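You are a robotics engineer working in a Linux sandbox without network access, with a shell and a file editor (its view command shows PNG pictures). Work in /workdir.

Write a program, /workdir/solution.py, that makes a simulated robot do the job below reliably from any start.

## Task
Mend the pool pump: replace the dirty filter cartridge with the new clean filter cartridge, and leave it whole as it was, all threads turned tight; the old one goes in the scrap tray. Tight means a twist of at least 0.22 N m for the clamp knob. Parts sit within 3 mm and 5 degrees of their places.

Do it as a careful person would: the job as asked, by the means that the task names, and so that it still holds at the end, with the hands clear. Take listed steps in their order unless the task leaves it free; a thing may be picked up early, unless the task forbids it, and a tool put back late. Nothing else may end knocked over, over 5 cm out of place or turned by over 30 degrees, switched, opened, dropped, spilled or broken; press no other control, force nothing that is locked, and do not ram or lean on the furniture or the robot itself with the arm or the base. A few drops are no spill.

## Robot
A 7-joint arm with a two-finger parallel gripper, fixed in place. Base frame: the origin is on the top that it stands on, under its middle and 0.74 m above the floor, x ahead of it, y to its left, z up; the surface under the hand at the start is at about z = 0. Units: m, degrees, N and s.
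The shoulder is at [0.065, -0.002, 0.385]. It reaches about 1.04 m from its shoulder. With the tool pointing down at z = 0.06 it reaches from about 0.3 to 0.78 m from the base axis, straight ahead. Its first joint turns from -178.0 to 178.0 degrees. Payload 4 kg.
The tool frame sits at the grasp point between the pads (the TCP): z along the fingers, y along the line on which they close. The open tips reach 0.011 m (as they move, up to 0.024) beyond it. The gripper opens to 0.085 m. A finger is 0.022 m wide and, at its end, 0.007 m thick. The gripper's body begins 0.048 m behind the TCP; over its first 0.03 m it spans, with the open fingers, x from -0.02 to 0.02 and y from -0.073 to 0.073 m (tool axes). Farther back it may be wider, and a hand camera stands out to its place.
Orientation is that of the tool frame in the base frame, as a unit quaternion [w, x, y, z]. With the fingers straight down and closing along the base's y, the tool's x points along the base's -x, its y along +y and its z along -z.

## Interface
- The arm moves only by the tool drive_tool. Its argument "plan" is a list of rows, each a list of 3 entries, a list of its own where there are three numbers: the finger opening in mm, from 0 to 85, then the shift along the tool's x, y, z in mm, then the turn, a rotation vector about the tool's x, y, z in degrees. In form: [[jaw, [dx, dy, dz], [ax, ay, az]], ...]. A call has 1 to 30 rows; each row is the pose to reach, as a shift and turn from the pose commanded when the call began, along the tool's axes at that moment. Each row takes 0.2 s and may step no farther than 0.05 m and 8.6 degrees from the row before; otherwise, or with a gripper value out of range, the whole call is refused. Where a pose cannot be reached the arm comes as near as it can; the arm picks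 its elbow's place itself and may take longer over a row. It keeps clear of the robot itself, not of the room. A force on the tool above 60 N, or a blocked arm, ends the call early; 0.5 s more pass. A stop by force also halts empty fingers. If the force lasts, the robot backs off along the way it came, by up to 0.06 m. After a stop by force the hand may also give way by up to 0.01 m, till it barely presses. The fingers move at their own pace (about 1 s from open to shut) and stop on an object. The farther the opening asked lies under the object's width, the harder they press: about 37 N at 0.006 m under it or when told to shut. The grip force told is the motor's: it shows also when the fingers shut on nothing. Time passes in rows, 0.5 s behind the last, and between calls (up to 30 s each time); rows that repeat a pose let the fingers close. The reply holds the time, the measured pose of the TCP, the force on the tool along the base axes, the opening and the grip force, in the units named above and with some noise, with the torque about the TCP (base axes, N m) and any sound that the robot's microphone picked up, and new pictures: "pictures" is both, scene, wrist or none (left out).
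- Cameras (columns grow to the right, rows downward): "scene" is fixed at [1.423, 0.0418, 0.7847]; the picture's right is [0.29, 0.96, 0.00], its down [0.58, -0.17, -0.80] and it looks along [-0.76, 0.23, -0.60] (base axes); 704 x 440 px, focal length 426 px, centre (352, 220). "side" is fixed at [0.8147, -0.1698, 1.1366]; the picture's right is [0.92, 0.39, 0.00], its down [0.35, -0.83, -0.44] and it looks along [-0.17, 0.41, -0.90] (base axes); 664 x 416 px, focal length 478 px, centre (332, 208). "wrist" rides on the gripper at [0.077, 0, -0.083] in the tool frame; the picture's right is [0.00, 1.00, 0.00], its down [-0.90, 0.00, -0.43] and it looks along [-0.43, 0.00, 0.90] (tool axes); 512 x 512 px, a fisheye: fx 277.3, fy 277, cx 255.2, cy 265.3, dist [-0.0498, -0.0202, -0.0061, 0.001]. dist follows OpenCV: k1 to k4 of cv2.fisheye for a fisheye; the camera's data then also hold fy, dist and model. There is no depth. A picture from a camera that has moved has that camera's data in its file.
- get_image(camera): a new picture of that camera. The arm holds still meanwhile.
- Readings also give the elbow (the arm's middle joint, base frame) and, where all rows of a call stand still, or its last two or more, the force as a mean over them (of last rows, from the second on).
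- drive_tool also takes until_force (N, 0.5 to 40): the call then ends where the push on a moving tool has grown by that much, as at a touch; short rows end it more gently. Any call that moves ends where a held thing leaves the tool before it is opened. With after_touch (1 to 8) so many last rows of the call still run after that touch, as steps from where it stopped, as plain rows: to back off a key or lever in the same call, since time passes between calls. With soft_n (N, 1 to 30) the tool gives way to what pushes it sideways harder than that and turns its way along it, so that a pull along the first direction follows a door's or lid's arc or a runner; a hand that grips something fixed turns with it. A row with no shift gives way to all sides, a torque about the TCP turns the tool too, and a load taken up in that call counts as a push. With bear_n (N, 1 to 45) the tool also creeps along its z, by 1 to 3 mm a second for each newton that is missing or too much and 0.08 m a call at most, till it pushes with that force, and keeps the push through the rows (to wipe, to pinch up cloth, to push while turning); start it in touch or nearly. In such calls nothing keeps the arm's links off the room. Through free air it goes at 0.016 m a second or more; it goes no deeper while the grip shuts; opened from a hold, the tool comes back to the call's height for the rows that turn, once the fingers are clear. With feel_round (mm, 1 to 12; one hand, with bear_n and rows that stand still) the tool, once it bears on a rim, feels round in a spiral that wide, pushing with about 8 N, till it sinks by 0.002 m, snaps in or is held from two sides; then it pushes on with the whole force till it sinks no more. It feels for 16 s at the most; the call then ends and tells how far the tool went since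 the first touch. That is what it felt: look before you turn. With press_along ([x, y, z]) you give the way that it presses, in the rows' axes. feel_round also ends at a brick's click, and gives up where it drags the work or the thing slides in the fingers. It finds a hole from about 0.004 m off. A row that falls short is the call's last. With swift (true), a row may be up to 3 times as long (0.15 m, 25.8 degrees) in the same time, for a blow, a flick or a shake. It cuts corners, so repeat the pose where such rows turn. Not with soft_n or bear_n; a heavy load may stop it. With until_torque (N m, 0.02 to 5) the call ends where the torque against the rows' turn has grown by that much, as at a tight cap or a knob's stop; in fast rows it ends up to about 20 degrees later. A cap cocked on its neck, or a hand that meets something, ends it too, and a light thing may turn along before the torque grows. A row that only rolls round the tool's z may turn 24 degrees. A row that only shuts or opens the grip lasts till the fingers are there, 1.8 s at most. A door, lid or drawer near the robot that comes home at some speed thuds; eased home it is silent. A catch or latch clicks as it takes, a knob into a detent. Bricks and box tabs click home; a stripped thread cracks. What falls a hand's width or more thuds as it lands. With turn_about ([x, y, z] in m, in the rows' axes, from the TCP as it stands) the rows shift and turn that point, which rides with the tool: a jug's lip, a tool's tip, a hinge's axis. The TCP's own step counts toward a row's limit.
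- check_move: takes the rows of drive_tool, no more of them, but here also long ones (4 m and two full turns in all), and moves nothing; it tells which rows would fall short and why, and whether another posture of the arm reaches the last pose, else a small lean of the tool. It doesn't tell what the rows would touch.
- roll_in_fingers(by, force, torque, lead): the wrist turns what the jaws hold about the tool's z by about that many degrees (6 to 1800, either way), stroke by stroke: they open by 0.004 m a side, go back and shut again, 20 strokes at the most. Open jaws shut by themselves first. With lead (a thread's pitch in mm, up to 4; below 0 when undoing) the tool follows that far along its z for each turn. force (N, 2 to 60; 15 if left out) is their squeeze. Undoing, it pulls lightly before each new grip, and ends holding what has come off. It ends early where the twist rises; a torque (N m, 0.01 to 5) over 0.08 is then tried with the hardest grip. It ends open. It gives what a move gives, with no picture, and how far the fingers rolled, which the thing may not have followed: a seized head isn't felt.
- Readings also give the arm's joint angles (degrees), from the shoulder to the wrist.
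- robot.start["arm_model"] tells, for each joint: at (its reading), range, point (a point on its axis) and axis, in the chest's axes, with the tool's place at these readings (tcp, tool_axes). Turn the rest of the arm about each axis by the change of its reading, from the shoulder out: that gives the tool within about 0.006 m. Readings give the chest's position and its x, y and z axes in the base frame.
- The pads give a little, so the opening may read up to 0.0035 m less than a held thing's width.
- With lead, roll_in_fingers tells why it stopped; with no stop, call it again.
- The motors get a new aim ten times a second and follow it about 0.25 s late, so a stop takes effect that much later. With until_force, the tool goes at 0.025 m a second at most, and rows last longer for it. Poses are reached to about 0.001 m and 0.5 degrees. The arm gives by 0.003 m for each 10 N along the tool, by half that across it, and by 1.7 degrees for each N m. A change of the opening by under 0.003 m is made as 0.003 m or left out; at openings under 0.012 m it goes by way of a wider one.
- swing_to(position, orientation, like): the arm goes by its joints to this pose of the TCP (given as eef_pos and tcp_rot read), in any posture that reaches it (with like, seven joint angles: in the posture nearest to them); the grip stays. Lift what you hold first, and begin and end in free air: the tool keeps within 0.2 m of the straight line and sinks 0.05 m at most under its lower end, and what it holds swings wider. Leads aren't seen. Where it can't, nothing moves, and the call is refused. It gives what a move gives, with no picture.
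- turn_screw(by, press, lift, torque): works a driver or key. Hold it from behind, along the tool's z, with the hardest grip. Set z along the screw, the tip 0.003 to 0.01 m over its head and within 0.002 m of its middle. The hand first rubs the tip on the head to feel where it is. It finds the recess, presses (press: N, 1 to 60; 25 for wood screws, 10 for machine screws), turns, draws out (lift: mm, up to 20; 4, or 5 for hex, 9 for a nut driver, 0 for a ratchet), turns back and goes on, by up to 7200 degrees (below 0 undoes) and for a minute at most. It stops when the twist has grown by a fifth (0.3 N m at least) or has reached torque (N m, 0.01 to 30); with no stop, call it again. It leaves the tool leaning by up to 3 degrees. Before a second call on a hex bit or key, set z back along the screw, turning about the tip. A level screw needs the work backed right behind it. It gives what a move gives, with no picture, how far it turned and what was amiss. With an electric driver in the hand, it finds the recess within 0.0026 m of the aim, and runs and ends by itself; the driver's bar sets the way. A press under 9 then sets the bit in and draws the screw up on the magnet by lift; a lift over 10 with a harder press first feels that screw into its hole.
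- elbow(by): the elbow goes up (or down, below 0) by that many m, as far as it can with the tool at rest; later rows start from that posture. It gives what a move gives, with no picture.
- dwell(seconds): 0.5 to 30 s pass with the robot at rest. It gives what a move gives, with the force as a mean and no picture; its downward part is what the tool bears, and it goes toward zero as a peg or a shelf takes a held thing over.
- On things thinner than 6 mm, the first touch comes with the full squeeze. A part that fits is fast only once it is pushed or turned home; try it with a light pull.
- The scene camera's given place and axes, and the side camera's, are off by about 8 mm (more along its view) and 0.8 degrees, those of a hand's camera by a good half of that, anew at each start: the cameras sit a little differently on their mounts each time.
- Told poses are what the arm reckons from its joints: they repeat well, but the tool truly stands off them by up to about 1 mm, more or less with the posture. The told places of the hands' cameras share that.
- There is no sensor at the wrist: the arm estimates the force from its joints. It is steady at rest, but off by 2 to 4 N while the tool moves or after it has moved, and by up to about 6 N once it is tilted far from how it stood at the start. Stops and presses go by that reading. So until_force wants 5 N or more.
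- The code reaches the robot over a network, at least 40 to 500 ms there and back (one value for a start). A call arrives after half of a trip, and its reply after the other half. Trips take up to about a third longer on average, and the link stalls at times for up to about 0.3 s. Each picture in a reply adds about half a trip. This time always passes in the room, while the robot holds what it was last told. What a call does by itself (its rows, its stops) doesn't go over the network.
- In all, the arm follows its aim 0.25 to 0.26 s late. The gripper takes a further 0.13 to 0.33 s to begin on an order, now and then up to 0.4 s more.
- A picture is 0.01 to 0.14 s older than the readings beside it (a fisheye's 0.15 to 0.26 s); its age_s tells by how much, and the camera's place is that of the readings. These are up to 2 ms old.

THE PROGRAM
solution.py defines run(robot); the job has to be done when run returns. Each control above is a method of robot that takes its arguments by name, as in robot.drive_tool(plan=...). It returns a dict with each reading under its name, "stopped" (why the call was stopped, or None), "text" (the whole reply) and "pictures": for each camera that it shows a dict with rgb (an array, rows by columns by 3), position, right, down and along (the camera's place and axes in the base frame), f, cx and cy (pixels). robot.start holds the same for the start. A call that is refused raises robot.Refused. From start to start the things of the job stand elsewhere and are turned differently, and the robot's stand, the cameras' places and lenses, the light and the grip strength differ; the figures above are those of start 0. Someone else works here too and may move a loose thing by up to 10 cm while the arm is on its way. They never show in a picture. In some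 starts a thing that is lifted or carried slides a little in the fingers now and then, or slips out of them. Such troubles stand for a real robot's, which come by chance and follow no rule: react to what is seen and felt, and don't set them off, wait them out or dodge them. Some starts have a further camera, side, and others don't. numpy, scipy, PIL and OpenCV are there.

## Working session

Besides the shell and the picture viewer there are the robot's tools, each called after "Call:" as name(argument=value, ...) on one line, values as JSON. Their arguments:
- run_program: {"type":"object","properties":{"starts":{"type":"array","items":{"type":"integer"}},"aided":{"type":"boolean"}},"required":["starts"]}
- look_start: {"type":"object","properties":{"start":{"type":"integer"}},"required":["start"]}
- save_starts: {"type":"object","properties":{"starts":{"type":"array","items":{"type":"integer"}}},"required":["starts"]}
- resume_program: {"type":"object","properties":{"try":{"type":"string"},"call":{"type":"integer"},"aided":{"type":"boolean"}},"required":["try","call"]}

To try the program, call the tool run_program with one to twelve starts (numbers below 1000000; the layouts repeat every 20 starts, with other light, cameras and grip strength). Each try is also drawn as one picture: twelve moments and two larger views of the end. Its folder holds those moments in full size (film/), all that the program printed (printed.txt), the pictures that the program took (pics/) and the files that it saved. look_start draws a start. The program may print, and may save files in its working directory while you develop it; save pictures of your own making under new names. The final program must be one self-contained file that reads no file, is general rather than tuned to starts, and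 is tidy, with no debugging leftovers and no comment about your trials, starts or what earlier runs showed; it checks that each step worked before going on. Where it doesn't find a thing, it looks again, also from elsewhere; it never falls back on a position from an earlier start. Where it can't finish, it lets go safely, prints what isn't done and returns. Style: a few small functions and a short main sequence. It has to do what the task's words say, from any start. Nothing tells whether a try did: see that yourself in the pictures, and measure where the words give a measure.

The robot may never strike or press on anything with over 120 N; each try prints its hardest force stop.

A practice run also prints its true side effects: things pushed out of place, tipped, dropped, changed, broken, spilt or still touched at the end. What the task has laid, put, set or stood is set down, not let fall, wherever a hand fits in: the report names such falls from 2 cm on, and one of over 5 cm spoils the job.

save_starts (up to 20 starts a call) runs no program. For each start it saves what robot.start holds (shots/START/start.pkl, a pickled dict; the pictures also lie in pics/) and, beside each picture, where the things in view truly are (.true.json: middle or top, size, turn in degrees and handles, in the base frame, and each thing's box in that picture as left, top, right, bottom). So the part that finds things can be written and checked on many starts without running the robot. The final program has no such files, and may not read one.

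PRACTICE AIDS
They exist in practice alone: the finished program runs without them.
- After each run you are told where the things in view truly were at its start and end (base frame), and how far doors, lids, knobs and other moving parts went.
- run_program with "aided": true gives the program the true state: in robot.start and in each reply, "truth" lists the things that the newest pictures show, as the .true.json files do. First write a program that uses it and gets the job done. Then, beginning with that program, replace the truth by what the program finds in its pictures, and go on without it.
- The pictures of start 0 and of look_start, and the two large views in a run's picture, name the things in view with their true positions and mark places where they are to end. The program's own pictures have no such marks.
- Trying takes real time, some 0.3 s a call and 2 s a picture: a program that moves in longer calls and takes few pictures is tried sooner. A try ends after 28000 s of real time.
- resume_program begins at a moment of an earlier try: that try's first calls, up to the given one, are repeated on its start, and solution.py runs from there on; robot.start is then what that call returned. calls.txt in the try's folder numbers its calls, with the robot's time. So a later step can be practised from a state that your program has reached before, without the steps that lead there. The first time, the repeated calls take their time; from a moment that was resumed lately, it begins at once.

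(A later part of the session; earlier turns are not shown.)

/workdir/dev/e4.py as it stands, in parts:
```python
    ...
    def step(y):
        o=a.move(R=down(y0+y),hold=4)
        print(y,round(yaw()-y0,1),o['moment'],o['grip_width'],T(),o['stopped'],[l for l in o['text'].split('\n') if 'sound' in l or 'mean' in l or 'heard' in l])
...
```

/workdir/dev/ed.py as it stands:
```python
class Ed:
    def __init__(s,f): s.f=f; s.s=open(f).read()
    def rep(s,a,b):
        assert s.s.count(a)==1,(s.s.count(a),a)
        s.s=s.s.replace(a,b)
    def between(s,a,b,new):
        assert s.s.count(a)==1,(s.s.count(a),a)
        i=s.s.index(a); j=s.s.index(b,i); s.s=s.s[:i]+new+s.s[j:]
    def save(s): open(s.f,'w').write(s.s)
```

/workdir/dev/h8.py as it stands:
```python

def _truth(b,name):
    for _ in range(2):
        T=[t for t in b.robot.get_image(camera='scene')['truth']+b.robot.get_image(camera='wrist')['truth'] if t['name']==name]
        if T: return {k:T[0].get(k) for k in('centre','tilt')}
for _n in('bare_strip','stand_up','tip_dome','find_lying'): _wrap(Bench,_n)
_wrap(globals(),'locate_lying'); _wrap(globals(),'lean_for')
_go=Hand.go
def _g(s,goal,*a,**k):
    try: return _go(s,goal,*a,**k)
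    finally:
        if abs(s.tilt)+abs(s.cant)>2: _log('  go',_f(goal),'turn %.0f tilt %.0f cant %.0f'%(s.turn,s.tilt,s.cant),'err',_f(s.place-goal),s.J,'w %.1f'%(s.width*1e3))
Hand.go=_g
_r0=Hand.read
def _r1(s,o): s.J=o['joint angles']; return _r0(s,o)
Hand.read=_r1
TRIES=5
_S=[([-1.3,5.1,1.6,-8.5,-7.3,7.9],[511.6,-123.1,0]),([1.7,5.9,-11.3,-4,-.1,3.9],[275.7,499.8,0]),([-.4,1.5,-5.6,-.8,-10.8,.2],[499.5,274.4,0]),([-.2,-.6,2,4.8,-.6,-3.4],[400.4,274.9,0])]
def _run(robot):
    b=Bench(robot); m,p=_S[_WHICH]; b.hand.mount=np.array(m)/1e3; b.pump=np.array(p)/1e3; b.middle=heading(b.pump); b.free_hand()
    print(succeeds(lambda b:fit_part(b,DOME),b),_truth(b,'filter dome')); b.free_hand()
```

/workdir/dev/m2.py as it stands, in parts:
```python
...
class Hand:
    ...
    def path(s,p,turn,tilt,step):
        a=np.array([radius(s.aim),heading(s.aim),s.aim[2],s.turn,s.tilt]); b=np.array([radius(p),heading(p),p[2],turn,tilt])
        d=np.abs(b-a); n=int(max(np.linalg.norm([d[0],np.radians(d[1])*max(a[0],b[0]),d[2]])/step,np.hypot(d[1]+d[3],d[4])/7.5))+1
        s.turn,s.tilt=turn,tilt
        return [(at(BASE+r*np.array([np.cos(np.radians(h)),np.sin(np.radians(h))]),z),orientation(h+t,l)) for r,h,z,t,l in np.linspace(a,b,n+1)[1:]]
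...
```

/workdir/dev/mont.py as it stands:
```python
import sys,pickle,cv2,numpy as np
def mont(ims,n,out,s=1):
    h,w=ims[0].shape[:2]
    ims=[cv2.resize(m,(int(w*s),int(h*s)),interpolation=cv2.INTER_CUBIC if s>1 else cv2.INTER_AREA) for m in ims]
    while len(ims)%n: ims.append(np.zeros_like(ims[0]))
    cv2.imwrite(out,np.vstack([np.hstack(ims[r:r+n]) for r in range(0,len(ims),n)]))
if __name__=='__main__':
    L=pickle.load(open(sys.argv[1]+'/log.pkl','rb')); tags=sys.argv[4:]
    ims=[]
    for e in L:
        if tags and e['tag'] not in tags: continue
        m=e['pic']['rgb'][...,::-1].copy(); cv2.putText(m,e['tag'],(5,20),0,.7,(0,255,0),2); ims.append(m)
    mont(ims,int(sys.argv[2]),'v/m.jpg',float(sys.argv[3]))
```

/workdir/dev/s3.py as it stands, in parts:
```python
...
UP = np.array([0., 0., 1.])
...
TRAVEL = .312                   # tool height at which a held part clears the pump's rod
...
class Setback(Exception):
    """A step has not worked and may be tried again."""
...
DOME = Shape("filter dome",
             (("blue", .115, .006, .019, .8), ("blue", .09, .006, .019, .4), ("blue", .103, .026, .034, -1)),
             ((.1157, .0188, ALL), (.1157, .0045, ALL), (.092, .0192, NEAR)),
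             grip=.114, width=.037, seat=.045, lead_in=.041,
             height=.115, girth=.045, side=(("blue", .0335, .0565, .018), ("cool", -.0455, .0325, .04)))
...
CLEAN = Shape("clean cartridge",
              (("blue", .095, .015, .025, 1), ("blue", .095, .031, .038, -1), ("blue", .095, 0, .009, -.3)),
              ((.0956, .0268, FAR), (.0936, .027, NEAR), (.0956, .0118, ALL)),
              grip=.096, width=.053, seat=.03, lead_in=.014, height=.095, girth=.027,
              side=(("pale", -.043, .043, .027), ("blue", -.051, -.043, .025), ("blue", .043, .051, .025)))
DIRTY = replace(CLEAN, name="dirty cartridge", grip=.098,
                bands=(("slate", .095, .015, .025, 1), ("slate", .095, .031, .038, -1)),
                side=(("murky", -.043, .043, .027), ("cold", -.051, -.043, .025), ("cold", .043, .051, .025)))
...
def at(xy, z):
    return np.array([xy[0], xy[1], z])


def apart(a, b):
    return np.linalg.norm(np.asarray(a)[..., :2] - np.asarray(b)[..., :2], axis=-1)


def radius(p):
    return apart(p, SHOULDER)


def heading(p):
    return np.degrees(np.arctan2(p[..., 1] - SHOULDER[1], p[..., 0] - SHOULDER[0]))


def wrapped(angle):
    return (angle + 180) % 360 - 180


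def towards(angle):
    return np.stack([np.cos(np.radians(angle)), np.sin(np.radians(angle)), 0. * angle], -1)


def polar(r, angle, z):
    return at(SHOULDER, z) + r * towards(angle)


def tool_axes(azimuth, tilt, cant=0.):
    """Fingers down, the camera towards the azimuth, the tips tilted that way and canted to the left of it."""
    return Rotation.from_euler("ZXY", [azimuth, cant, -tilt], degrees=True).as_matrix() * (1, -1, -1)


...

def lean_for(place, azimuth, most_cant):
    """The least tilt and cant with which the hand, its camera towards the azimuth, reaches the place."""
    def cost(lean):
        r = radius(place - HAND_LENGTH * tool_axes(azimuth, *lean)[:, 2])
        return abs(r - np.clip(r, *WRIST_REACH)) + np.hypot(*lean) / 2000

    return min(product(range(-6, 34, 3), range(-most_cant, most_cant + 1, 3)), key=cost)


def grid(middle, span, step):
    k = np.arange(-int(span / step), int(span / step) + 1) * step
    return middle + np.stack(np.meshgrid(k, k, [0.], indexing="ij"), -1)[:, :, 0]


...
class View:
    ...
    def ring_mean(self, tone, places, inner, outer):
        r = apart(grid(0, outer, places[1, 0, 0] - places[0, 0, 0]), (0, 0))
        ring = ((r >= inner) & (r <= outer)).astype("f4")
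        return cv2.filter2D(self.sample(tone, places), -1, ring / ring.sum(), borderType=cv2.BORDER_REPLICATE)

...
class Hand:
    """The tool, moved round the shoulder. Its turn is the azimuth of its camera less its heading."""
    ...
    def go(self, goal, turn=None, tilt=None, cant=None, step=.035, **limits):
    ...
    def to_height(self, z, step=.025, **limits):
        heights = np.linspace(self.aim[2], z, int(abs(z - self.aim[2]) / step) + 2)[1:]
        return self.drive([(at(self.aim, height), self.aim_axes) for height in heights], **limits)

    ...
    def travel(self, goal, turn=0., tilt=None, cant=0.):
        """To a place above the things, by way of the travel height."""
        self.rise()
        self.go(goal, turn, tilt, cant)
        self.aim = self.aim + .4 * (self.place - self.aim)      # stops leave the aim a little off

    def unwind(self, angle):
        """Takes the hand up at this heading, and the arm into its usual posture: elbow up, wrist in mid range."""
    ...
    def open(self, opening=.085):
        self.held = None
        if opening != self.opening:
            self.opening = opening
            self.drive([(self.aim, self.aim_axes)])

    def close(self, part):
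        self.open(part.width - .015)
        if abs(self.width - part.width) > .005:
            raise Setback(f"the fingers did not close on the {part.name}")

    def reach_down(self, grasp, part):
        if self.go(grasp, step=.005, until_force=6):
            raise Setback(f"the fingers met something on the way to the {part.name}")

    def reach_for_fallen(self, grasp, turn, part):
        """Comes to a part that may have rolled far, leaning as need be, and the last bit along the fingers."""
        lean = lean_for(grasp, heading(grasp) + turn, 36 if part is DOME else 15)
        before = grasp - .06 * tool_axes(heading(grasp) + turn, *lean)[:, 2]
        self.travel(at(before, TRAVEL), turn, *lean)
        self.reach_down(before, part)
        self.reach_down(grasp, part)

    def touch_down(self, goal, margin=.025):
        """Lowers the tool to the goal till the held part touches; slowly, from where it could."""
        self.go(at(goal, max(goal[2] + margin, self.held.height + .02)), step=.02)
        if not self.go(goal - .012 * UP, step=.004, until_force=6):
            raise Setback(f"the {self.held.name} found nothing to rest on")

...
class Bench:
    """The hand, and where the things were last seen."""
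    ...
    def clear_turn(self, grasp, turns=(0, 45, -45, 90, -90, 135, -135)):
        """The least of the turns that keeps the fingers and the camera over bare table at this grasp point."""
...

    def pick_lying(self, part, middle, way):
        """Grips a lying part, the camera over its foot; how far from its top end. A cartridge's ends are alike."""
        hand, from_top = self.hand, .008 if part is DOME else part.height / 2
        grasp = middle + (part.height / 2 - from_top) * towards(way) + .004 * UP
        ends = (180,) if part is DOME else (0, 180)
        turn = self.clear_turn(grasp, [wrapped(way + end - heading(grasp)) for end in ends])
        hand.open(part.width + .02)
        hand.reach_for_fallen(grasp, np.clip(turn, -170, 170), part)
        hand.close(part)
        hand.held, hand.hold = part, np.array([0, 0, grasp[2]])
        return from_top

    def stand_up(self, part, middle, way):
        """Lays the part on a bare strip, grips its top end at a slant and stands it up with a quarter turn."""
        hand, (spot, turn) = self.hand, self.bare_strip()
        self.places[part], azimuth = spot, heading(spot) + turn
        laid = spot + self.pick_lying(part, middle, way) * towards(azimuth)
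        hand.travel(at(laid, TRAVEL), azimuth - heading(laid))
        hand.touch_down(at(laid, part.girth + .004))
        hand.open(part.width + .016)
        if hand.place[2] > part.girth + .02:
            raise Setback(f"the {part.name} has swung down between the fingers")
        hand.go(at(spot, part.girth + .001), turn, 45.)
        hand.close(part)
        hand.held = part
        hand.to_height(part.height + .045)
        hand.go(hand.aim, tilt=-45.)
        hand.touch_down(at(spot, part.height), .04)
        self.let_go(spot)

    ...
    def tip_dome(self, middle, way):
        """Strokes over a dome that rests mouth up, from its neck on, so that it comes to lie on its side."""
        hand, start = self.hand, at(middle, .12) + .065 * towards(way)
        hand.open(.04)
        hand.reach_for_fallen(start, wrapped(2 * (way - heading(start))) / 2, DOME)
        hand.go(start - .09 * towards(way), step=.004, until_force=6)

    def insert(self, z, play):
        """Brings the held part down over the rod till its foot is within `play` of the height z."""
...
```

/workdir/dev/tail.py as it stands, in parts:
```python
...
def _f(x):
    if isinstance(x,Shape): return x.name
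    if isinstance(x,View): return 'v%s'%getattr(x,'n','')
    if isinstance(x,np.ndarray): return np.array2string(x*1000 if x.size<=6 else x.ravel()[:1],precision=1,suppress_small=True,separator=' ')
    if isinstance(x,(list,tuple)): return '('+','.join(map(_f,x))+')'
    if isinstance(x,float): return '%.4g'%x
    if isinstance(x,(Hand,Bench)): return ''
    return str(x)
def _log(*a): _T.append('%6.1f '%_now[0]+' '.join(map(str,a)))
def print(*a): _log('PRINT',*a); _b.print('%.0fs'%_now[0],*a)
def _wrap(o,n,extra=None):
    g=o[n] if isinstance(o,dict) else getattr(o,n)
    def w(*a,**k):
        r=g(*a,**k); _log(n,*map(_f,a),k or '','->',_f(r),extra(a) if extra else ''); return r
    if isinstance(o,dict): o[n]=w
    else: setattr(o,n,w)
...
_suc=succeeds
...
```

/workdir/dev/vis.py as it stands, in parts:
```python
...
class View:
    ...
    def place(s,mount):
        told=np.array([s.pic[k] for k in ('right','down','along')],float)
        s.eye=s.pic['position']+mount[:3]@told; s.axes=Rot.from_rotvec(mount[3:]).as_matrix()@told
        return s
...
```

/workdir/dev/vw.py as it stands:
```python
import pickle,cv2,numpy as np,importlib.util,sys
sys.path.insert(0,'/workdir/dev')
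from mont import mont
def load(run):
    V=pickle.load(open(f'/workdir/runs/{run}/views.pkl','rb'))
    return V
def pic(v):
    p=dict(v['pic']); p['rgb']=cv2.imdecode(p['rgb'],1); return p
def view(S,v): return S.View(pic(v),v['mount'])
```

View /workdir/v/m.jpg

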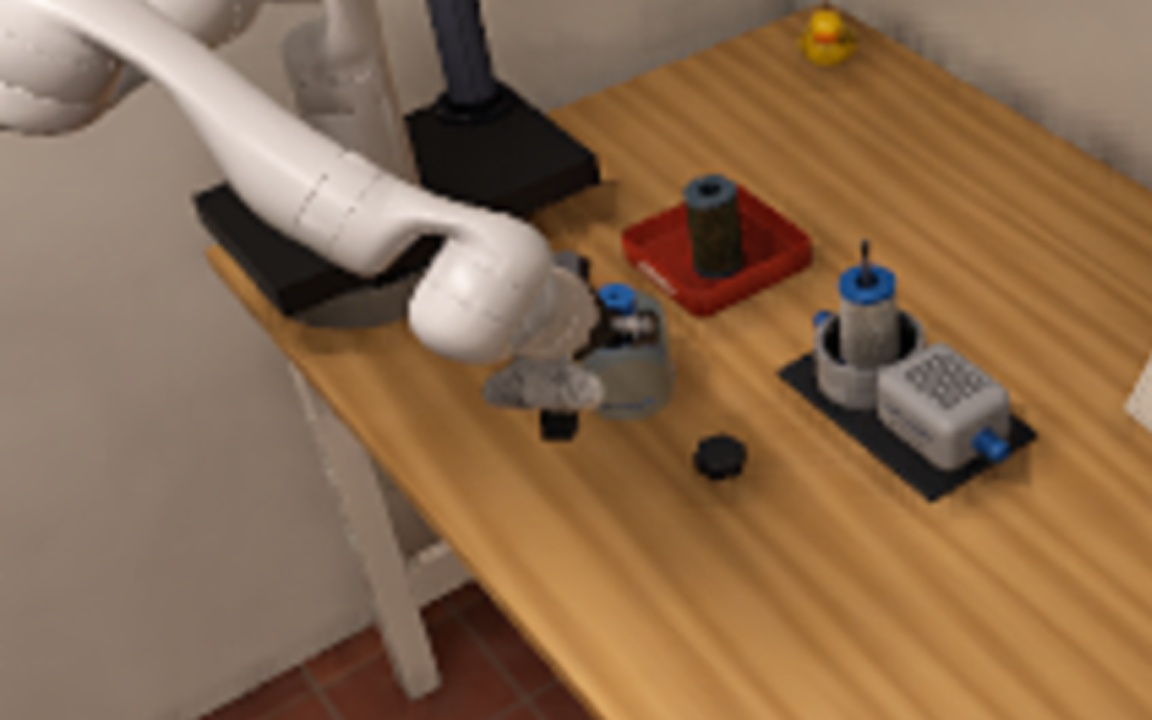

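Call:
resume_program(try="029_start17", call=317, aided=true)

```text
start 17: the program ran to its end; ended at 1186 s after 524 calls; force stops 0; side effects: none; picture: runs/031_start17/film.png
truly, at the start (base frame, m): clean filter cartridge middle [0.775, 0.236, 0.048], turned 70.0 degrees; filter dome middle [0.4, 0.275, 0.103], turned 0.0 degrees; clamp knob middle [0.4, 0.275, 0.172], turned 0.0 degrees; dirty filter cartridge middle [0.4, 0.275, 0.078], turned 0.0 degrees; scrap dish top [0.14, 0.275, 0.004], turned 0.0 degrees; pool pump middle [0.454, 0.275, 0.086], turned 0.0 degrees
truly, at the end (base frame, m): clean filter cartridge middle [0.4, 0.275, 0.078], turned 90.0 degrees; filter dome middle [0.332, 0.672, 0.054], turned 22.0 degrees; clamp knob middle [0.4, 0.1, 0.012], turned -79.0 degrees; dirty filter cartridge middle [0.126, 0.267, 0.052], turned 37.0 degrees; scrap dish top [0.128, 0.274, 0.004], turned 3.0 degrees; pool pump middle [0.454, 0.275, 0.086], turned 0.0 degrees
613s Setback: the arm did not get where it was sent.
756s Setback: the arm did not get where it was sent.
896s Setback: the arm did not get where it was sent.
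1040s Setback: the arm did not get where it was sent.
1177s Setback: the arm did not get where it was sent.
1184s False {'centre': [0.332, 0.672, 0.054], 'tilt': 134}
end 1186s feels 0
```

```bash
cd /workdir; grep -v "   fit" runs/031_start17/trace.txt | awk '$1>595 && $1<630' | cut -c1-220 | head -50; cat > /tmp/a.py <<'E'
import sys; sys.path.insert(0,'/workdir/dev')
from vw import *
import re
V=load('031_start17')
n=[i for i,v in enumerate(V) if v['t']<612][-1]
f=sorted(__import__('glob').glob('/workdir/runs/031_start17/film/*'))[-1]
a=cv2.imread(f); b=pic(V[n])['rgb'][...,::-1]
cv2.imwrite('/workdir/v/m.jpg',np.hstack([cv2.resize(a,(960,600)),cv2.resize(b,(600,600))]))
E
python3 /tmp/a.py
```

```text
 599.2 locate_lying v31 filter dome [400.4 274.9   0. ] [400.4 274.9   0. ] 0.48 0.225  -> ([325.4 694.9  45. ],320) 
 604.1 locate_lying v32 filter dome [400.4 274.9   0. ] [325.4 694.9  45. ] 0.04 0.45  -> ([328.4 670.9  45. ],72) 
 607.8 locate_lying v33 filter dome [400.4 274.9   0. ] [328.4 670.9  45. ] 0.04 0.45  -> ([327.4 671.9  45. ],68) 
 607.8 find_lying  filter dome 0.45  -> ([327.4 671.9  45. ],68) 
 611.3 open  0.04  -> None w 40.1 Mz -0.03
 611.3 lean_for [351.7 732.2 120. ] 68 36  -> (21,0) 
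 613.1 STOP stopped in row 4: the arm was blocked (hand on something outside); the [0.3324, 0.6694, 0.3076] [-0.6, -0.1, 0.6]
 613.1   go [343.7 712.2 312. ] turn 1 tilt 21 cant 0 err [-11.3 -42.8  -4.4] [64.6, 48.8, -8.2, 53.1, 7.8, 59.6, -3.1] w 40.1
 613.1 PRINT Setback: the arm did not get where it was sent.
 614.6 open   -> None w 85.3 Mz 0.11
 621.5 measure v34 filter dome [398.4 274.9  45. ]  -> None 
 621.5 locate v34 filter dome [400.4 274.9  45. ] 0.13  -> None 
 623.7 measure v36 filter dome [396.4 266.9   0. ]  -> None 
 623.7 locate v36 filter dome [380.4 258.9   0. ] 0.13  -> None 
 627.3 locate v37 filter dome [624.4 222.9   0. ] 0.13  -> None 
```

View /workdir/v/m.jpg

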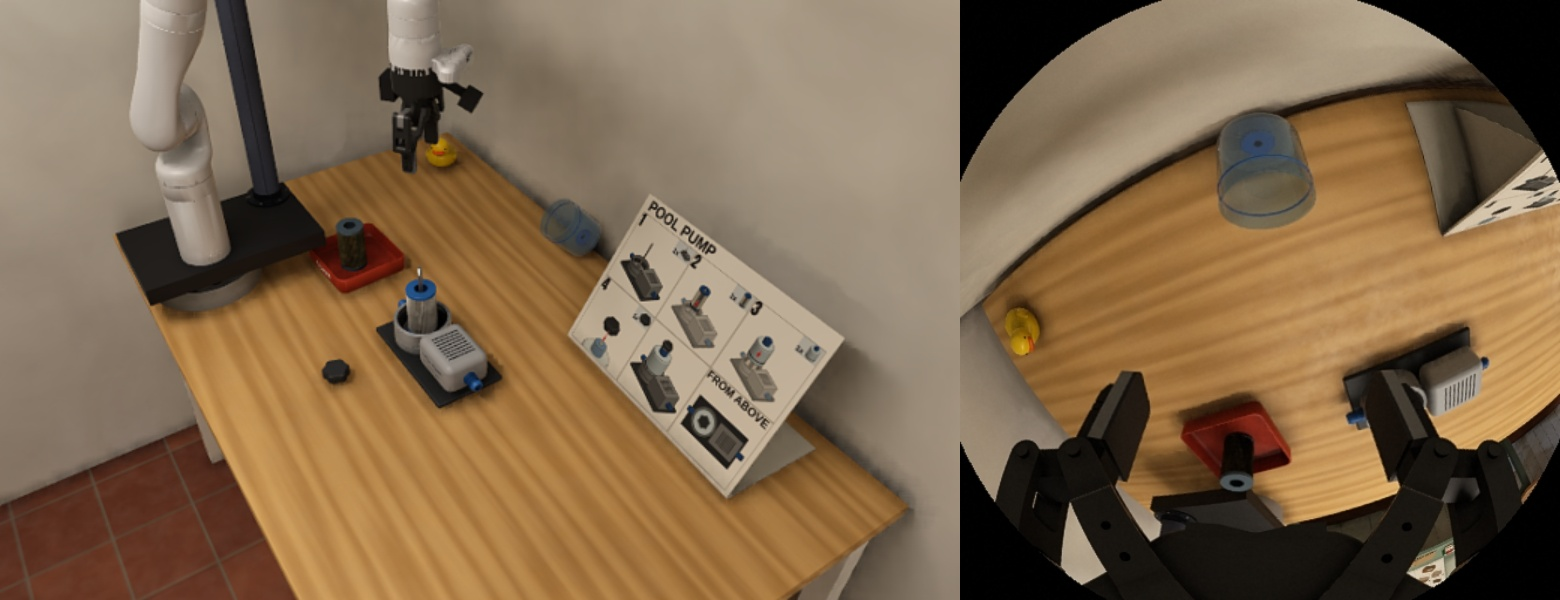

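```bash
cd /workdir; cat > /tmp/e.py <<'E'
import sys; sys.path.insert(0,'/workdir/dev')
from ed import Ed
e=Ed('/workdir/dev/s3.py')
e.rep("def lean_for(place, azimuth, most_cant):","def lean_for(place, azimuth, least_tilt, most_cant):")
e.rep("range(-6, 34, 3)","range(least_tilt, 34, 3)")
e.between("    def reach_for_fallen(","    def touch_down(",'''    def reach_leaning(self, grasp, part, turn, least_tilt=-24, most_cant=15):
        """Comes to a part that may have rolled far, leaning as need be, and the last bit along the fingers."""
        lean = lean_for(grasp, heading(grasp) + turn, least_tilt, most_cant)
        before = grasp - .06 * tool_axes(heading(grasp) + turn, *lean)[:, 2]
        self.travel(at(before, TRAVEL), np.clip(turn, -170, 170), *lean)
        self.reach_down(before, part)
        self.reach_down(grasp, part)

''')
e.between("    def pick_lying(","    def stand_up(",'''    def turn_along(self, grasp, way):
        return self.clear_turn(grasp, wrapped(way - heading(grasp) + np.array([0, 180])))

    def pick_lying(self, part, middle, way):
        """Grips a lying part, the camera over its foot; how far from its top end. A cartridge's ends are alike."""
        hand, from_top = self.hand, .008 if part is DOME else part.height / 2
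        grasp = middle + (part.height / 2 - from_top) * towards(way) + .004 * UP
        hand.open(part.width + .02)
        if part is DOME:
            hand.reach_leaning(grasp, part, wrapped(way + 180 - heading(grasp)), least_tilt=-6, most_cant=36)
        else:
            hand.reach_leaning(grasp, part, self.turn_along(grasp, way))
        hand.close(part)
        hand.held, hand.hold = part, np.array([0, 0, grasp[2]])
        return from_top

''')
e.rep("hand.reach_for_fallen(start, wrapped(2 * (way - heading(start))) / 2, DOME)","hand.reach_leaning(start, DOME, self.turn_along(start, way))")
e.save()
E
python3 /tmp/e.py; awk 'length>120' dev/s3.py; (cat dev/s3.py dev/tail.py dev/h8.py; echo "_WHICH=3") > solution.py
```

```text
(no output)
```

Call:
resume_program(try="029_start17", call=317, aided=true)

```text
start 17: the program ran to its end; ended at 1198 s after 527 calls; force stops 0; side effects: none; picture: runs/032_start17/film.png
truly, at the start (base frame, m): clean filter cartridge middle [0.775, 0.236, 0.048], turned 70.0 degrees; filter dome middle [0.4, 0.275, 0.103], turned 0.0 degrees; clamp knob middle [0.4, 0.275, 0.172], turned 0.0 degrees; dirty filter cartridge middle [0.4, 0.275, 0.078], turned 0.0 degrees; scrap dish top [0.14, 0.275, 0.004], turned 0.0 degrees; pool pump middle [0.454, 0.275, 0.086], turned 0.0 degrees
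truly, at the end (base frame, m): clean filter cartridge middle [0.4, 0.275, 0.078], turned 90.0 degrees; filter dome middle [0.332, 0.672, 0.054], turned 22.0 degrees; clamp knob middle [0.4, 0.1, 0.012], turned -79.0 degrees; dirty filter cartridge middle [0.126, 0.267, 0.052], turned 37.0 degrees; scrap dish top [0.128, 0.274, 0.004], turned 3.0 degrees; pool pump middle [0.454, 0.275, 0.086], turned 0.0 degrees
623s Setback: the arm did not get where it was sent.
771s Setback: the arm did not get where it was sent.
914s Setback: the arm did not get where it was sent.
1054s Setback: the arm did not get where it was sent.
1190s Setback: the arm did not get where it was sent.
1196s False {'centre': [0.332, 0.672, 0.054], 'tilt': 134}
end 1198s feels 0
```

```bash
cd /workdir; grep -v "   fit" runs/032_start17/trace.txt | awk '$1>600 && $1<640' | cut -c1-220 | head -20; grep -A3 "STOP" runs/032_start17/trace.txt | cut -c1-200 | head -30
```

```text
 601.1 locate_lying v29 filter dome [400.4 274.9   0. ] [400.4 274.9   0. ] 0.48 0.175  -> None 
 601.1 find_lying  filter dome 0.35  -> None 
 601.1 locate_lying v30 filter dome [400.4 274.9   0. ] [400.4 274.9   0. ] 0.48 0.225  -> ([325.4 283.9  45. ],140) 
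 604.8 locate_lying v31 filter dome [400.4 274.9   0. ] [325.4 283.9  45. ] 0.04 0.45  -> None 
 609.3 locate_lying v32 filter dome [400.4 274.9   0. ] [400.4 274.9   0. ] 0.48 0.225  -> ([325.4 694.9  45. ],320) 
 614.2 locate_lying v33 filter dome [400.4 274.9   0. ] [325.4 694.9  45. ] 0.04 0.45  -> ([328.4 670.9  45. ],72) 
 617.5 locate_lying v34 filter dome [400.4 274.9   0. ] [328.4 670.9  45. ] 0.04 0.45  -> ([327.4 671.9  45. ],68) 
 617.5 find_lying  filter dome 0.45  -> ([327.4 671.9  45. ],68) 
 620.6 open  0.04  -> None w 40.1 Mz -0.09
 620.6 clear_turn  [351.7 732.2 120. ] [  -274. 179726.]  -> 179.7 
 620.6 lean_for [351.7 732.2 120. ] 248 -24 15  -> (-21,0) 
 622.7   go [343.7 712.2 312. ] turn 49 tilt -6 cant -0 err [-33.1 -84.7  -0.2] [70.0, 70.9, -9.0, 1.6, 13.6, 111.5, 48.2] w 40.1
 622.7 PRINT Setback: the arm did not get where it was sent.
 624.3 open   -> None w 85.3 Mz -0.06
 631.0 measure v35 filter dome [398.4 274.9  45. ]  -> None 
 631.0 locate v35 filter dome [400.4 274.9  45. ] 0.13  -> None 
 633.3 measure v37 filter dome [396.4 266.9   0. ]  -> None 
 633.3 locate v37 filter dome [380.4 258.9   0. ] 0.13  -> None 
 637.6 locate v38 filter dome [624.4 222.9   0. ] 0.13  -> None 
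```

```bash
cd /workdir; cat > /tmp/e.py <<'E'
import sys; sys.path.insert(0,'/workdir/dev')
from ed import Ed
e=Ed('/workdir/dev/s3.py')
e.rep('''        self.travel(at(before, TRAVEL), np.clip(turn, -170, 170), *lean)
''','''        self.travel(polar(.5, heading(before), TRAVEL), np.clip(turn, -170, 170), *lean)
        self.go(at(before, TRAVEL))
''')
e.save()
E
python3 /tmp/e.py; (cat dev/s3.py dev/tail.py dev/h8.py; echo "_WHICH=3") > solution.py
```

```text
(no output)
```

Call:
resume_program(try="029_start17", call=317, aided=true)

```text
start 17: the program ran to its end; ended at 1240 s after 537 calls; force stops 1, the hardest at 60 N; side effects: none; picture: runs/033_start17/film.png
truly, at the start (base frame, m): clean filter cartridge middle [0.775, 0.236, 0.048], turned 70.0 degrees; filter dome middle [0.4, 0.275, 0.103], turned 0.0 degrees; clamp knob middle [0.4, 0.275, 0.172], turned 0.0 degrees; dirty filter cartridge middle [0.4, 0.275, 0.078], turned 0.0 degrees; scrap dish top [0.14, 0.275, 0.004], turned 0.0 degrees; pool pump middle [0.454, 0.275, 0.086], turned 0.0 degrees
truly, at the end (base frame, m): clean filter cartridge middle [0.4, 0.275, 0.078], turned 90.0 degrees; filter dome middle [0.332, 0.672, 0.054], turned 22.0 degrees; clamp knob middle [0.4, 0.1, 0.012], turned -79.0 degrees; dirty filter cartridge middle [0.126, 0.267, 0.052], turned 37.0 degrees; scrap dish top [0.128, 0.274, 0.004], turned 3.0 degrees; pool pump middle [0.454, 0.275, 0.086], turned 0.0 degrees
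626s Setback: the fingers met something on the way to the filter dome.
775s Setback: the fingers met something on the way to the filter dome.
925s Setback: the fingers met something on the way to the filter dome.
1078s Setback: the arm did not get where it was sent.
1229s Setback: the fingers met something on the way to the filter dome.
1238s False {'centre': [0.332, 0.672, 0.054], 'tilt': 134}
end 1240s feels 0
```

```bash
cd /workdir; grep -B3 -A2 "STOP" runs/033_start17/trace.txt | cut -c1-220 | head -50
```

```text
 617.5 lean_for [351.7 732.2 120. ] 248 -24 15  -> (-21,0) 
 622.8   go [245.  464.5 312. ] turn 170 tilt -21 cant 0 err [-0.5 -0.5 -0.3] [37.1, 25.9, -47.0, 105.7, 40.0, 41.8, 133.4] w 40.1
 625.0   go [343.7 712.2 312. ] turn 171 tilt -21 cant 0 err [ -4.7 -10.3   0.5] [57.9, 58.6, -41.2, 40.7, 42.4, 70.6, 154.9] w 39.4
 626.0 STOP stopped in row 2: the force on the tool changed by as much as was aske [0.3389, 0.7023, 0.3118] [0.0, -1.9, 3.0]
 626.0   go [343.7 712.2 176. ] turn 172 tilt -21 cant 0 err [ -4.8  -9.9 135.8] [57.5, 58.6, -41.5, 40.9, 42.1, 70.3, 155.6] w 40.1
 626.0 PRINT Setback: the fingers met something on the way to the filter dome.
--
 766.7 lean_for [351.7 732.2 120. ] 248 -24 15  -> (-21,0) 
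 771.9   go [245.  464.5 312. ] turn 170 tilt -21 cant 0 err [-0.2  0.2  0.8] [36.8, 26.0, -47.9, 105.9, 41.5, 42.1, 131.8] w 40.1
 774.3   go [343.7 712.2 312. ] turn 171 tilt -21 cant 0 err [ -3.8 -10.2   1.9] [57.4, 58.8, -43.0, 40.9, 44.4, 70.8, 154.0] w 39.4
 775.4 STOP stopped in row 3: the force on the tool changed by as much as was aske [0.3397, 0.7018, 0.3127] [1.1, -2.0, 3.0]
 775.4   go [343.7 712.2 176. ] turn 172 tilt -21 cant 0 err [ -4.  -10.4 136.7] [56.7, 58.3, -43.2, 42.6, 44.2, 69.3, 154.0] w 40.5
 775.4 PRINT Setback: the fingers met something on the way to the filter dome.
--
 916.4 lean_for [351.7 732.2 120. ] 248 -24 15  -> (-21,0) 
 921.6   go [245.  464.5 312. ] turn 170 tilt -21 cant 0 err [-0.  -0.2 -0.7] [36.1, 26.5, -48.9, 105.9, 42.2, 42.4, 131.8] w 40.1
 923.7   go [343.7 712.2 312. ] turn 172 tilt -21 cant 0 err [ -4.7 -10.1  -0.1] [57.4, 59.1, -43.6, 40.9, 45.1, 71.1, 154.1] w 39.4
 924.9 STOP stopped in row 3: the force on the tool changed by as much as was aske [0.3378, 0.7027, 0.3106] [1.7, -1.9, 3.1]
 924.9   go [343.7 712.2 176. ] turn 172 tilt -21 cant 0 err [ -5.9  -9.5 134.6] [56.5, 58.7, -44.1, 42.7, 44.7, 69.3, 154.1] w 40.5
 924.9 PRINT Setback: the fingers met something on the way to the filter dome.
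--
1070.9 clear_turn  [351.7 733.2 120. ] [  -300.9 179699.1]  -> 179.7 
1070.9 lean_for [351.7 733.2 120. ] 248 -24 15  -> (-21,0) 
1076.1   go [244.8 464.6 312. ] turn 170 tilt -21 cant 0 err [-0.9  0.   0. ] [35.8, 26.7, -49.3, 105.6, 41.6, 42.7, 131.7] w 40.1
1078.5 STOP stopped in row 8: the force on the tool passed its limit at 60 N (the  [0.34, 0.7007, 0.3112] [-0.3, -0.7, 0.1]
1078.5   go [343.7 713.2 312. ] turn 170 tilt -21 cant 0 err [ -3.7 -12.5  -0.8] [57.2, 58.6, -43.3, 42.1, 45.3, 70.2, 151.9] w 39.4
1078.5 PRINT Setback: the arm did not get where it was sent.
--
1220.2 lean_for [351.7 732.2 120. ] 248 -24 15  -> (-21,0) 
1225.4   go [245.  464.5 312. ] turn 170 tilt -21 cant 0 err [-0.9 -0.4  0.4] [35.9, 26.7, -49.2, 105.4, 41.5, 43.1, 132.1] w 40.5
1227.6   go [343.7 712.2 312. ] turn 172 tilt -21 cant 0 err [ -4.3 -10.5  -0.6] [57.3, 59.2, -43.7, 40.6, 44.8, 71.2, 154.2] w 40.1
1228.6 STOP stopped in row 2: the force on the tool changed by as much as was aske [0.3393, 0.7019, 0.3111] [0.9, -0.1, 2.3]
1228.6   go [343.7 712.2 176. ] turn 172 tilt -21 cant 0 err [ -4.4 -10.3 135.1] [56.7, 58.8, -43.9, 41.9, 44.7, 70.0, 154.2] w 40.8
1228.6 PRINT Setback: the fingers met something on the way to the filter dome.
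```

```bash
cd /workdir; cat > /tmp/e.py <<'E'
import sys; sys.path.insert(0,'/workdir/dev')
from ed import Ed
e=Ed('/workdir/dev/s3.py')
e.rep('''        self.go(at(before, TRAVEL))
        self.reach_down(before, part)
        self.reach_down(grasp, part)
''','''        for place in (at(before, TRAVEL), before, grasp):
            self.reach(place, part)
''')
e.s=e.s.replace("reach_down(","reach(")
e.rep("at(middle, .12) + .065 * towards(way)","at(middle, .13) + .045 * towards(way)")
e.rep("start - .09 * towards(way)","start - .075 * towards(way)")
e.save()
E
python3 /tmp/e.py; grep mount_error runs/028_start61/trace.txt; awk '$2>1058 && $2<1070' runs/028_start61/calls.txt; sed -i 's/\[400.4,274.9,0\])\]/[400.4,274.9,0]),(_M61,[511.4,-123.8,0])]/' dev/h8.py
```

```text
  28.7 mount_error (v1,v2,v3,v4,v5,v6) [ 514.6 -128.9  160. ]  -> ([-2.9  4.1 -0.5  4.6  7.6 -0. ],[ 511.6 -123.7  160. ]) 
813 1058.4 s drive_tool
814 1059.8 s drive_tool
815 1061.5 s drive_tool
816 1062.7 s drive_tool
817 1065.4 s drive_tool
818 1066.2 s swing_to
819 1068.6 s drive_tool
820 1069.6 s dwell
821 1069.7 s get_image
```

```bash
cd /workdir; sed -i 's/_M61/[-2.9,4.1,-.5,4.6,7.6,0]/' dev/h8.py; (cat dev/s3.py dev/tail.py dev/h8.py; echo "_WHICH=4") > solution.py
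```

```text
(no output)
```

Call:
resume_program(try="028_start61", call=818, aided=true)

```text
start 61: the program ran to its end; ended at 1421 s after 232 calls; force stops 0; side effects: none; picture: runs/034_start61/film.png
truly, at the start (base frame, m): clean filter cartridge middle [0.749, -0.273, 0.048], turned 111.0 degrees; filter dome middle [0.513, -0.124, 0.103], turned -45.0 degrees; clamp knob middle [0.513, -0.124, 0.172], turned -45.0 degrees; dirty filter cartridge middle [0.513, -0.124, 0.078], turned -45.0 degrees; scrap dish top [0.329, 0.06, 0.004], turned -45.0 degrees
truly, at the end (base frame, m): clean filter cartridge middle [0.513, -0.123, 0.078], turned 105.0 degrees; filter dome middle [0.512, -0.124, 0.103], turned 103.0 degrees; clamp knob middle [0.624, 0.016, 0.012], turned -91.0 degrees; dirty filter cartridge middle [0.337, 0.058, 0.052], turned -13.0 degrees; scrap dish top [0.329, 0.06, 0.004], turned -45.0 degrees; pool pump middle [0.55, -0.162, 0.086], turned -45.0 degrees
1218s Setback: the filter dome was not upright.
1373s Setback: the filter dome was not upright.
1417s True {'centre': [0.512, -0.124, 0.103], 'tilt': 0}
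end 1421s feels 0
```

```bash
cd /workdir; grep -v "   fit" runs/034_start61/trace.txt | grep -E "go |STOP|find_lying|lean|PRINT|tip" | cut -c1-200; (cat dev/s3.py dev/tail.py dev/h8.py; echo "_WHICH=1; TRIES=3") > solution.py
```

```text
1181.9 find_lying  filter dome 0.35  -> None 
1189.3 find_lying  filter dome 0.45  -> ([ 195.4 -254.8   45. ],230) 
1192.3 lean_for [ 166.5 -289.3  130. ] 50 -24 15  -> (0,0) 
1218.5 tip_dome  [ 195.4 -254.8   45. ] 230  -> None 
1218.5 PRINT Setback: the filter dome was not upright.
1302.6 find_lying  filter dome 0.35  -> ([ 225.4 -215.8   45. ],228) 
1309.5 lean_for [ 192.3 -252.6   49. ] 48 -6 36  -> (0,0) 
1355.8 STOP stopped in row 24: the force on the tool changed by as much as was ask [0.3518, -0.2417, 0.0491] [0.4, 0.5, 1.0]
1359.1   go [ 351.4 -233.8   46. ] turn -50 tilt 45 cant 0 err [ 0.1 -0.7  0.2] [22.1, 70.3, 32.6, 133.6, -44.7, -19.7, -55.0] w 52.9
1365.3   go [ 351.4 -233.8  160. ] turn -50 tilt -45 cant 0 err [-0.4 -0.8  0.2] [-45.6, 56.4, 20.0, 86.7, -34.1, 86.1, -7.9] w 36.7
1366.1   go [ 351.4 -233.8  155. ] turn -50 tilt -45 cant 0 err [ 0.1 -1.  -0.2] [-45.6, 57.0, 19.9, 86.6, -34.3, 85.6, -7.8] w 36.7
1369.1 STOP stopped in row 12: the force on the tool changed by as much as was ask [0.3517, -0.2343, 0.1157] [0.8, -0.1, 1.3]
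1369.1   go [ 351.4 -233.8  103. ] turn -50 tilt -45 cant 0 err [ 0.3 -0.5 12.7] [-46.0, 61.3, 19.0, 86.0, -35.4, 82.4, -6.4] w 36.7
1372.6 PRINT Setback: the filter dome was not upright.
1409.5 STOP stopped in row 19: the force on the tool changed by as much as was ask [0.5095, -0.1235, 0.1588] [-0.2, 0.1, 1.1]
1416.9 PRINT True {'centre': [0.512, -0.124, 0.103], 'tilt': 0}
```

Call:
resume_program(try="029_start6", call=215, aided=true)

```text
start 6: the program ran to its end; ended at 607 s after 131 calls; force stops 0; side effects: none; picture: runs/035_start6/film.png
truly, at the start (base frame, m): clean filter cartridge middle [0.309, 0.206, 0.048], turned -172.0 degrees; filter dome middle [0.275, 0.5, 0.103], turned -90.0 degrees; clamp knob middle [0.275, 0.5, 0.172], turned -90.0 degrees; dirty filter cartridge middle [0.275, 0.5, 0.078], turned -90.0 degrees; scrap dish top [0.275, 0.76, 0.004], turned -90.0 degrees; leaflet middle [0.522, 0.145, 0.133], turned -87.0 degrees
truly, at the end (base frame, m): clean filter cartridge middle [0.275, 0.5, 0.078], turned 125.0 degrees; filter dome middle [0.275, 0.5, 0.103], turned -137.0 degrees; clamp knob middle [0.1, 0.5, 0.012], turned -129.0 degrees; dirty filter cartridge middle [0.268, 0.762, 0.052], turned -82.0 degrees; scrap dish top [0.275, 0.76, 0.004], turned -90.0 degrees; pool pump middle [0.275, 0.446, 0.086], turned -90.0 degrees
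553s Setback: the filter dome was not upright.
602s True {'centre': [0.275, 0.5, 0.103], 'tilt': 0}
end 607s feels 0
```

```bash
cd /workdir; cat > /tmp/a.py <<'E'
import sys,re,glob; sys.path.insert(0,'/workdir/dev')
from vw import *
import s3 as S
good=[];bad=[]
for f in sorted(glob.glob('/workdir/runs/02[2-9]*/trace.txt')+glob.glob('/workdir/runs/03*/trace.txt')):
    L=[l for l in open(f) if 'locate_lying' in l]
    if not L: continue
    run=f.split('/')[-2]; V=load(run); seen=set()
    for i,l in enumerate(L[:-1]):
        m=re.search(r'locate_lying v(\d+) (\w+ \w+).* 0\.48 .*-> \(\[([^\]]*)\]',l)
        if not m: continue
        p=np.array(m.group(3).split(),float)/1e3
        key=(m.group(2),tuple((p*20).round()),tuple((V[int(m.group(1))]['pic']['position']*np.ones(3)*10).round()))
        if key in seen: continue
        seen.add(key)
        v=view(S,V[int(m.group(1))]); g=S.grid(p*(1,1,0),.15,.005); w=v.ring_mean('wood',g,.08,.14)[30,30]
        (bad if L[i+1].strip().endswith('None') else good).append((round(float(w),2),run,m.group(2),p[:2].round(2).tolist(),round(float(S.radius(p)),2)))
print('good',len(good)); [print(x) for x in sorted(good)[:10]]
print('bad',len(bad)); [print(x) for x in sorted(bad)[:40]]
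E
python3 /tmp/a.py
```

```text
good 63
(0.13, '025_start3', 'filter dome', [0.19, 0.6], 0.61)
(0.25, '024_start12', 'filter dome', [0.61, 0.02], 0.55)
(0.29, '022_start3', 'filter dome', [0.15, 0.62], 0.62)
(0.42, '022_start22', 'filter dome', [0.6, -0.01], 0.54)
(0.46, '029_start8', 'filter dome', [0.57, 0.49], 0.7)
(0.46, '030_start8', 'filter dome', [0.57, 0.49], 0.7)
(0.49, '027_start3', 'filter dome', [0.27, 0.58], 0.61)
(0.5, '027_start3', 'filter dome', [0.27, 0.57], 0.61)
(0.5, '027_start3', 'filter dome', [0.28, 0.58], 0.62)
(0.52, '022_start22', 'clean cartridge', [0.59, 0.07], 0.53)
bad 97
(0.33, '025_start12', 'filter dome', [0.57, -0.01], 0.51)
(0.48, '029_start17', 'filter dome', [0.3, 0.67], 0.71)
(0.48, '031_start17', 'filter dome', [0.3, 0.67], 0.71)
(0.48, '032_start17', 'filter dome', [0.3, 0.67], 0.71)
(0.48, '033_start17', 'filter dome', [0.3, 0.67], 0.72)
(0.49, '031_start17', 'filter dome', [0.35, 0.71], 0.77)
(0.5, '029_start6', 'filter dome', [-0.08, 0.17], 0.22)
(0.52, '029_start6', 'filter dome', [-0.07, 0.18], 0.22)
(0.53, '027_start0', 'filter dome', [0.34, 0.34], 0.44)
(0.55, '032_start17', 'filter dome', [0.29, 0.71], 0.74)
(0.56, '027_start0', 'filter dome', [0.38, 0.32], 0.45)
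(0.57, '027_start0', 'filter dome', [0.37, 0.32], 0.45)
(0.57, '029_start17', 'filter dome', [0.46, 0.22], 0.46)
(0.57, '029_start4', 'filter dome', [0.47, -0.04], 0.41)
(0.57, '032_start17', 'filter dome', [0.46, 0.22], 0.46)
(0.57, '033_start17', 'filter dome', [0.3, 0.7], 0.74)
(0.58, '029_start11', 'filter dome', [0.42, -0.0], 0.36)
(0.58, '029_start11', 'filter dome', [0.48, -0.16], 0.45)
(0.58, '029_start17', 'filter dome', [0.46, 0.23], 0.46)
(0.58, '029_start4', 'filter dome', [0.52, -0.2], 0.5)
(0.58, '031_start17', 'filter dome', [0.46, 0.22], 0.46)
(0.58, '032_start17', 'filter dome', [0.3, 0.69], 0.74)
(0.58, '033_start17', 'filter dome', [0.45, 0.22], 0.45)
(0.59, '029_start1', 'filter dome', [0.52, -0.2], 0.5)
(0.59, '029_start11', 'filter dome', [0.47, -0.16], 0.44)
(0.59, '029_start6', 'filter dome', [0.65, 0.54], 0.8)
(0.6, '027_start2', 'filter dome', [0.47, 0.01], 0.41)
(0.6, '027_start61', 'filter dome', [0.48, -0.02], 0.42)
(0.6, '034_start61', 'filter dome', [0.52, -0.2], 0.5)
(0.61, '029_start4', 'filter dome', [0.5, -0.05], 0.44)
(0.61, '034_start61', 'filter dome', [0.56, -0.06], 0.5)
(0.62, '029_start11', 'filter dome', [0.44, -0.01], 0.38)
(0.64, '028_start61', 'filter dome', [0.17, -0.26], 0.28)
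(0.64, '034_start61', 'filter dome', [0.17, -0.26], 0.28)
(0.65, '029_start11', 'filter dome', [0.79, -0.12], 0.74)
(0.66, '027_start3', 'filter dome', [0.08, 0.56], 0.56)
(0.66, '029_start4', 'filter dome', [0.29, 0.11], 0.25)
(0.67, '023_start8', 'clean cartridge', [0.56, 0.19], 0.53)
(0.68, '027_start3', 'filter dome', [0.07, 0.55], 0.55)
(0.68, '029_start1', 'filter dome', [0.53, -0.05], 0.48)
```

```bash
cd /workdir; cat > dev/h9.py <<'E'

_N={DOME:'filter dome',CLEAN:'clean filter cartridge',DIRTY:'dirty filter cartridge'}
def _truth(b,name):
    for _ in range(2):
        T=[t for t in b.robot.get_image(camera='scene')['truth']+b.robot.get_image(camera='wrist')['truth'] if t['name']==name]
        if T: return {k:T[0].get(k) for k in('centre','tilt')}
for _n in('bare_strip','stand_up','tip_dome','find_lying'): _wrap(Bench,_n)
_wrap(globals(),'locate_lying'); _wrap(globals(),'lean_for')
_go=Hand.go
def _g(s,goal,*a,**k):
    try: return _go(s,goal,*a,**k)
    finally:
        if abs(s.tilt)+abs(s.cant)>2: _log('  go',_f(goal),'turn %.0f tilt %.0f cant %.0f'%(s.turn,s.tilt,s.cant),'err',_f(s.place-goal),s.J,'w %.1f'%(s.width*1e3))
Hand.go=_g
_r0=Hand.read
def _r1(s,o): s.J=o['joint angles']; return _r0(s,o)
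Hand.read=_r1
_low=Bench.lower; _todo={}; _rng=[None]; _left=[0]
def _lo(b,goal,*a,**k):
    h=b.hand; part=h.held; rng=_rng[0]
    if _todo.get(part,0)>0 and (apart(h.place,b.pump)>.1 or part is DIRTY):
        _todo[part]-=1; _left[0]=6
        if part is DIRTY and apart(h.place,b.pump)<.1: h.travel(at(b.pump+(goal-b.pump)*rng.uniform(.5,1),TRAVEL))
        else: h.to_height(rng.uniform(.2,.312))
        z=h.place[2]; p=h.place; h.open(); b.robot.dwell(seconds=3); h.unwind(b.middle); t=_truth(b,_N[part])
        if t and t['centre'][2]<-.1: _left[0]=0
        raise Setback('TEST drop %s from %s '%(part.name,_f(p))+str(t))
    return _low(b,goal,*a,**k)
Bench.lower=_lo
def succeeds(step,bench):
    global TRIES
    TRIES=1; _left[0]=6; _log('==== STEP',step.__name__)
    while _left[0]>0:
        _left[0]-=1
        if _suc(step,bench): return True
    return False
_run0=_run
def _run(robot):
    _rng[0]=np.random.default_rng(int(robot.start['pictures']['wrist']['rgb'].sum()))
    _todo.update({DOME:3,CLEAN:2,DIRTY:1}); _run0(robot)
E
cat dev/s3.py dev/tail.py dev/h9.py > solution.py
```

```text
(no output)
```

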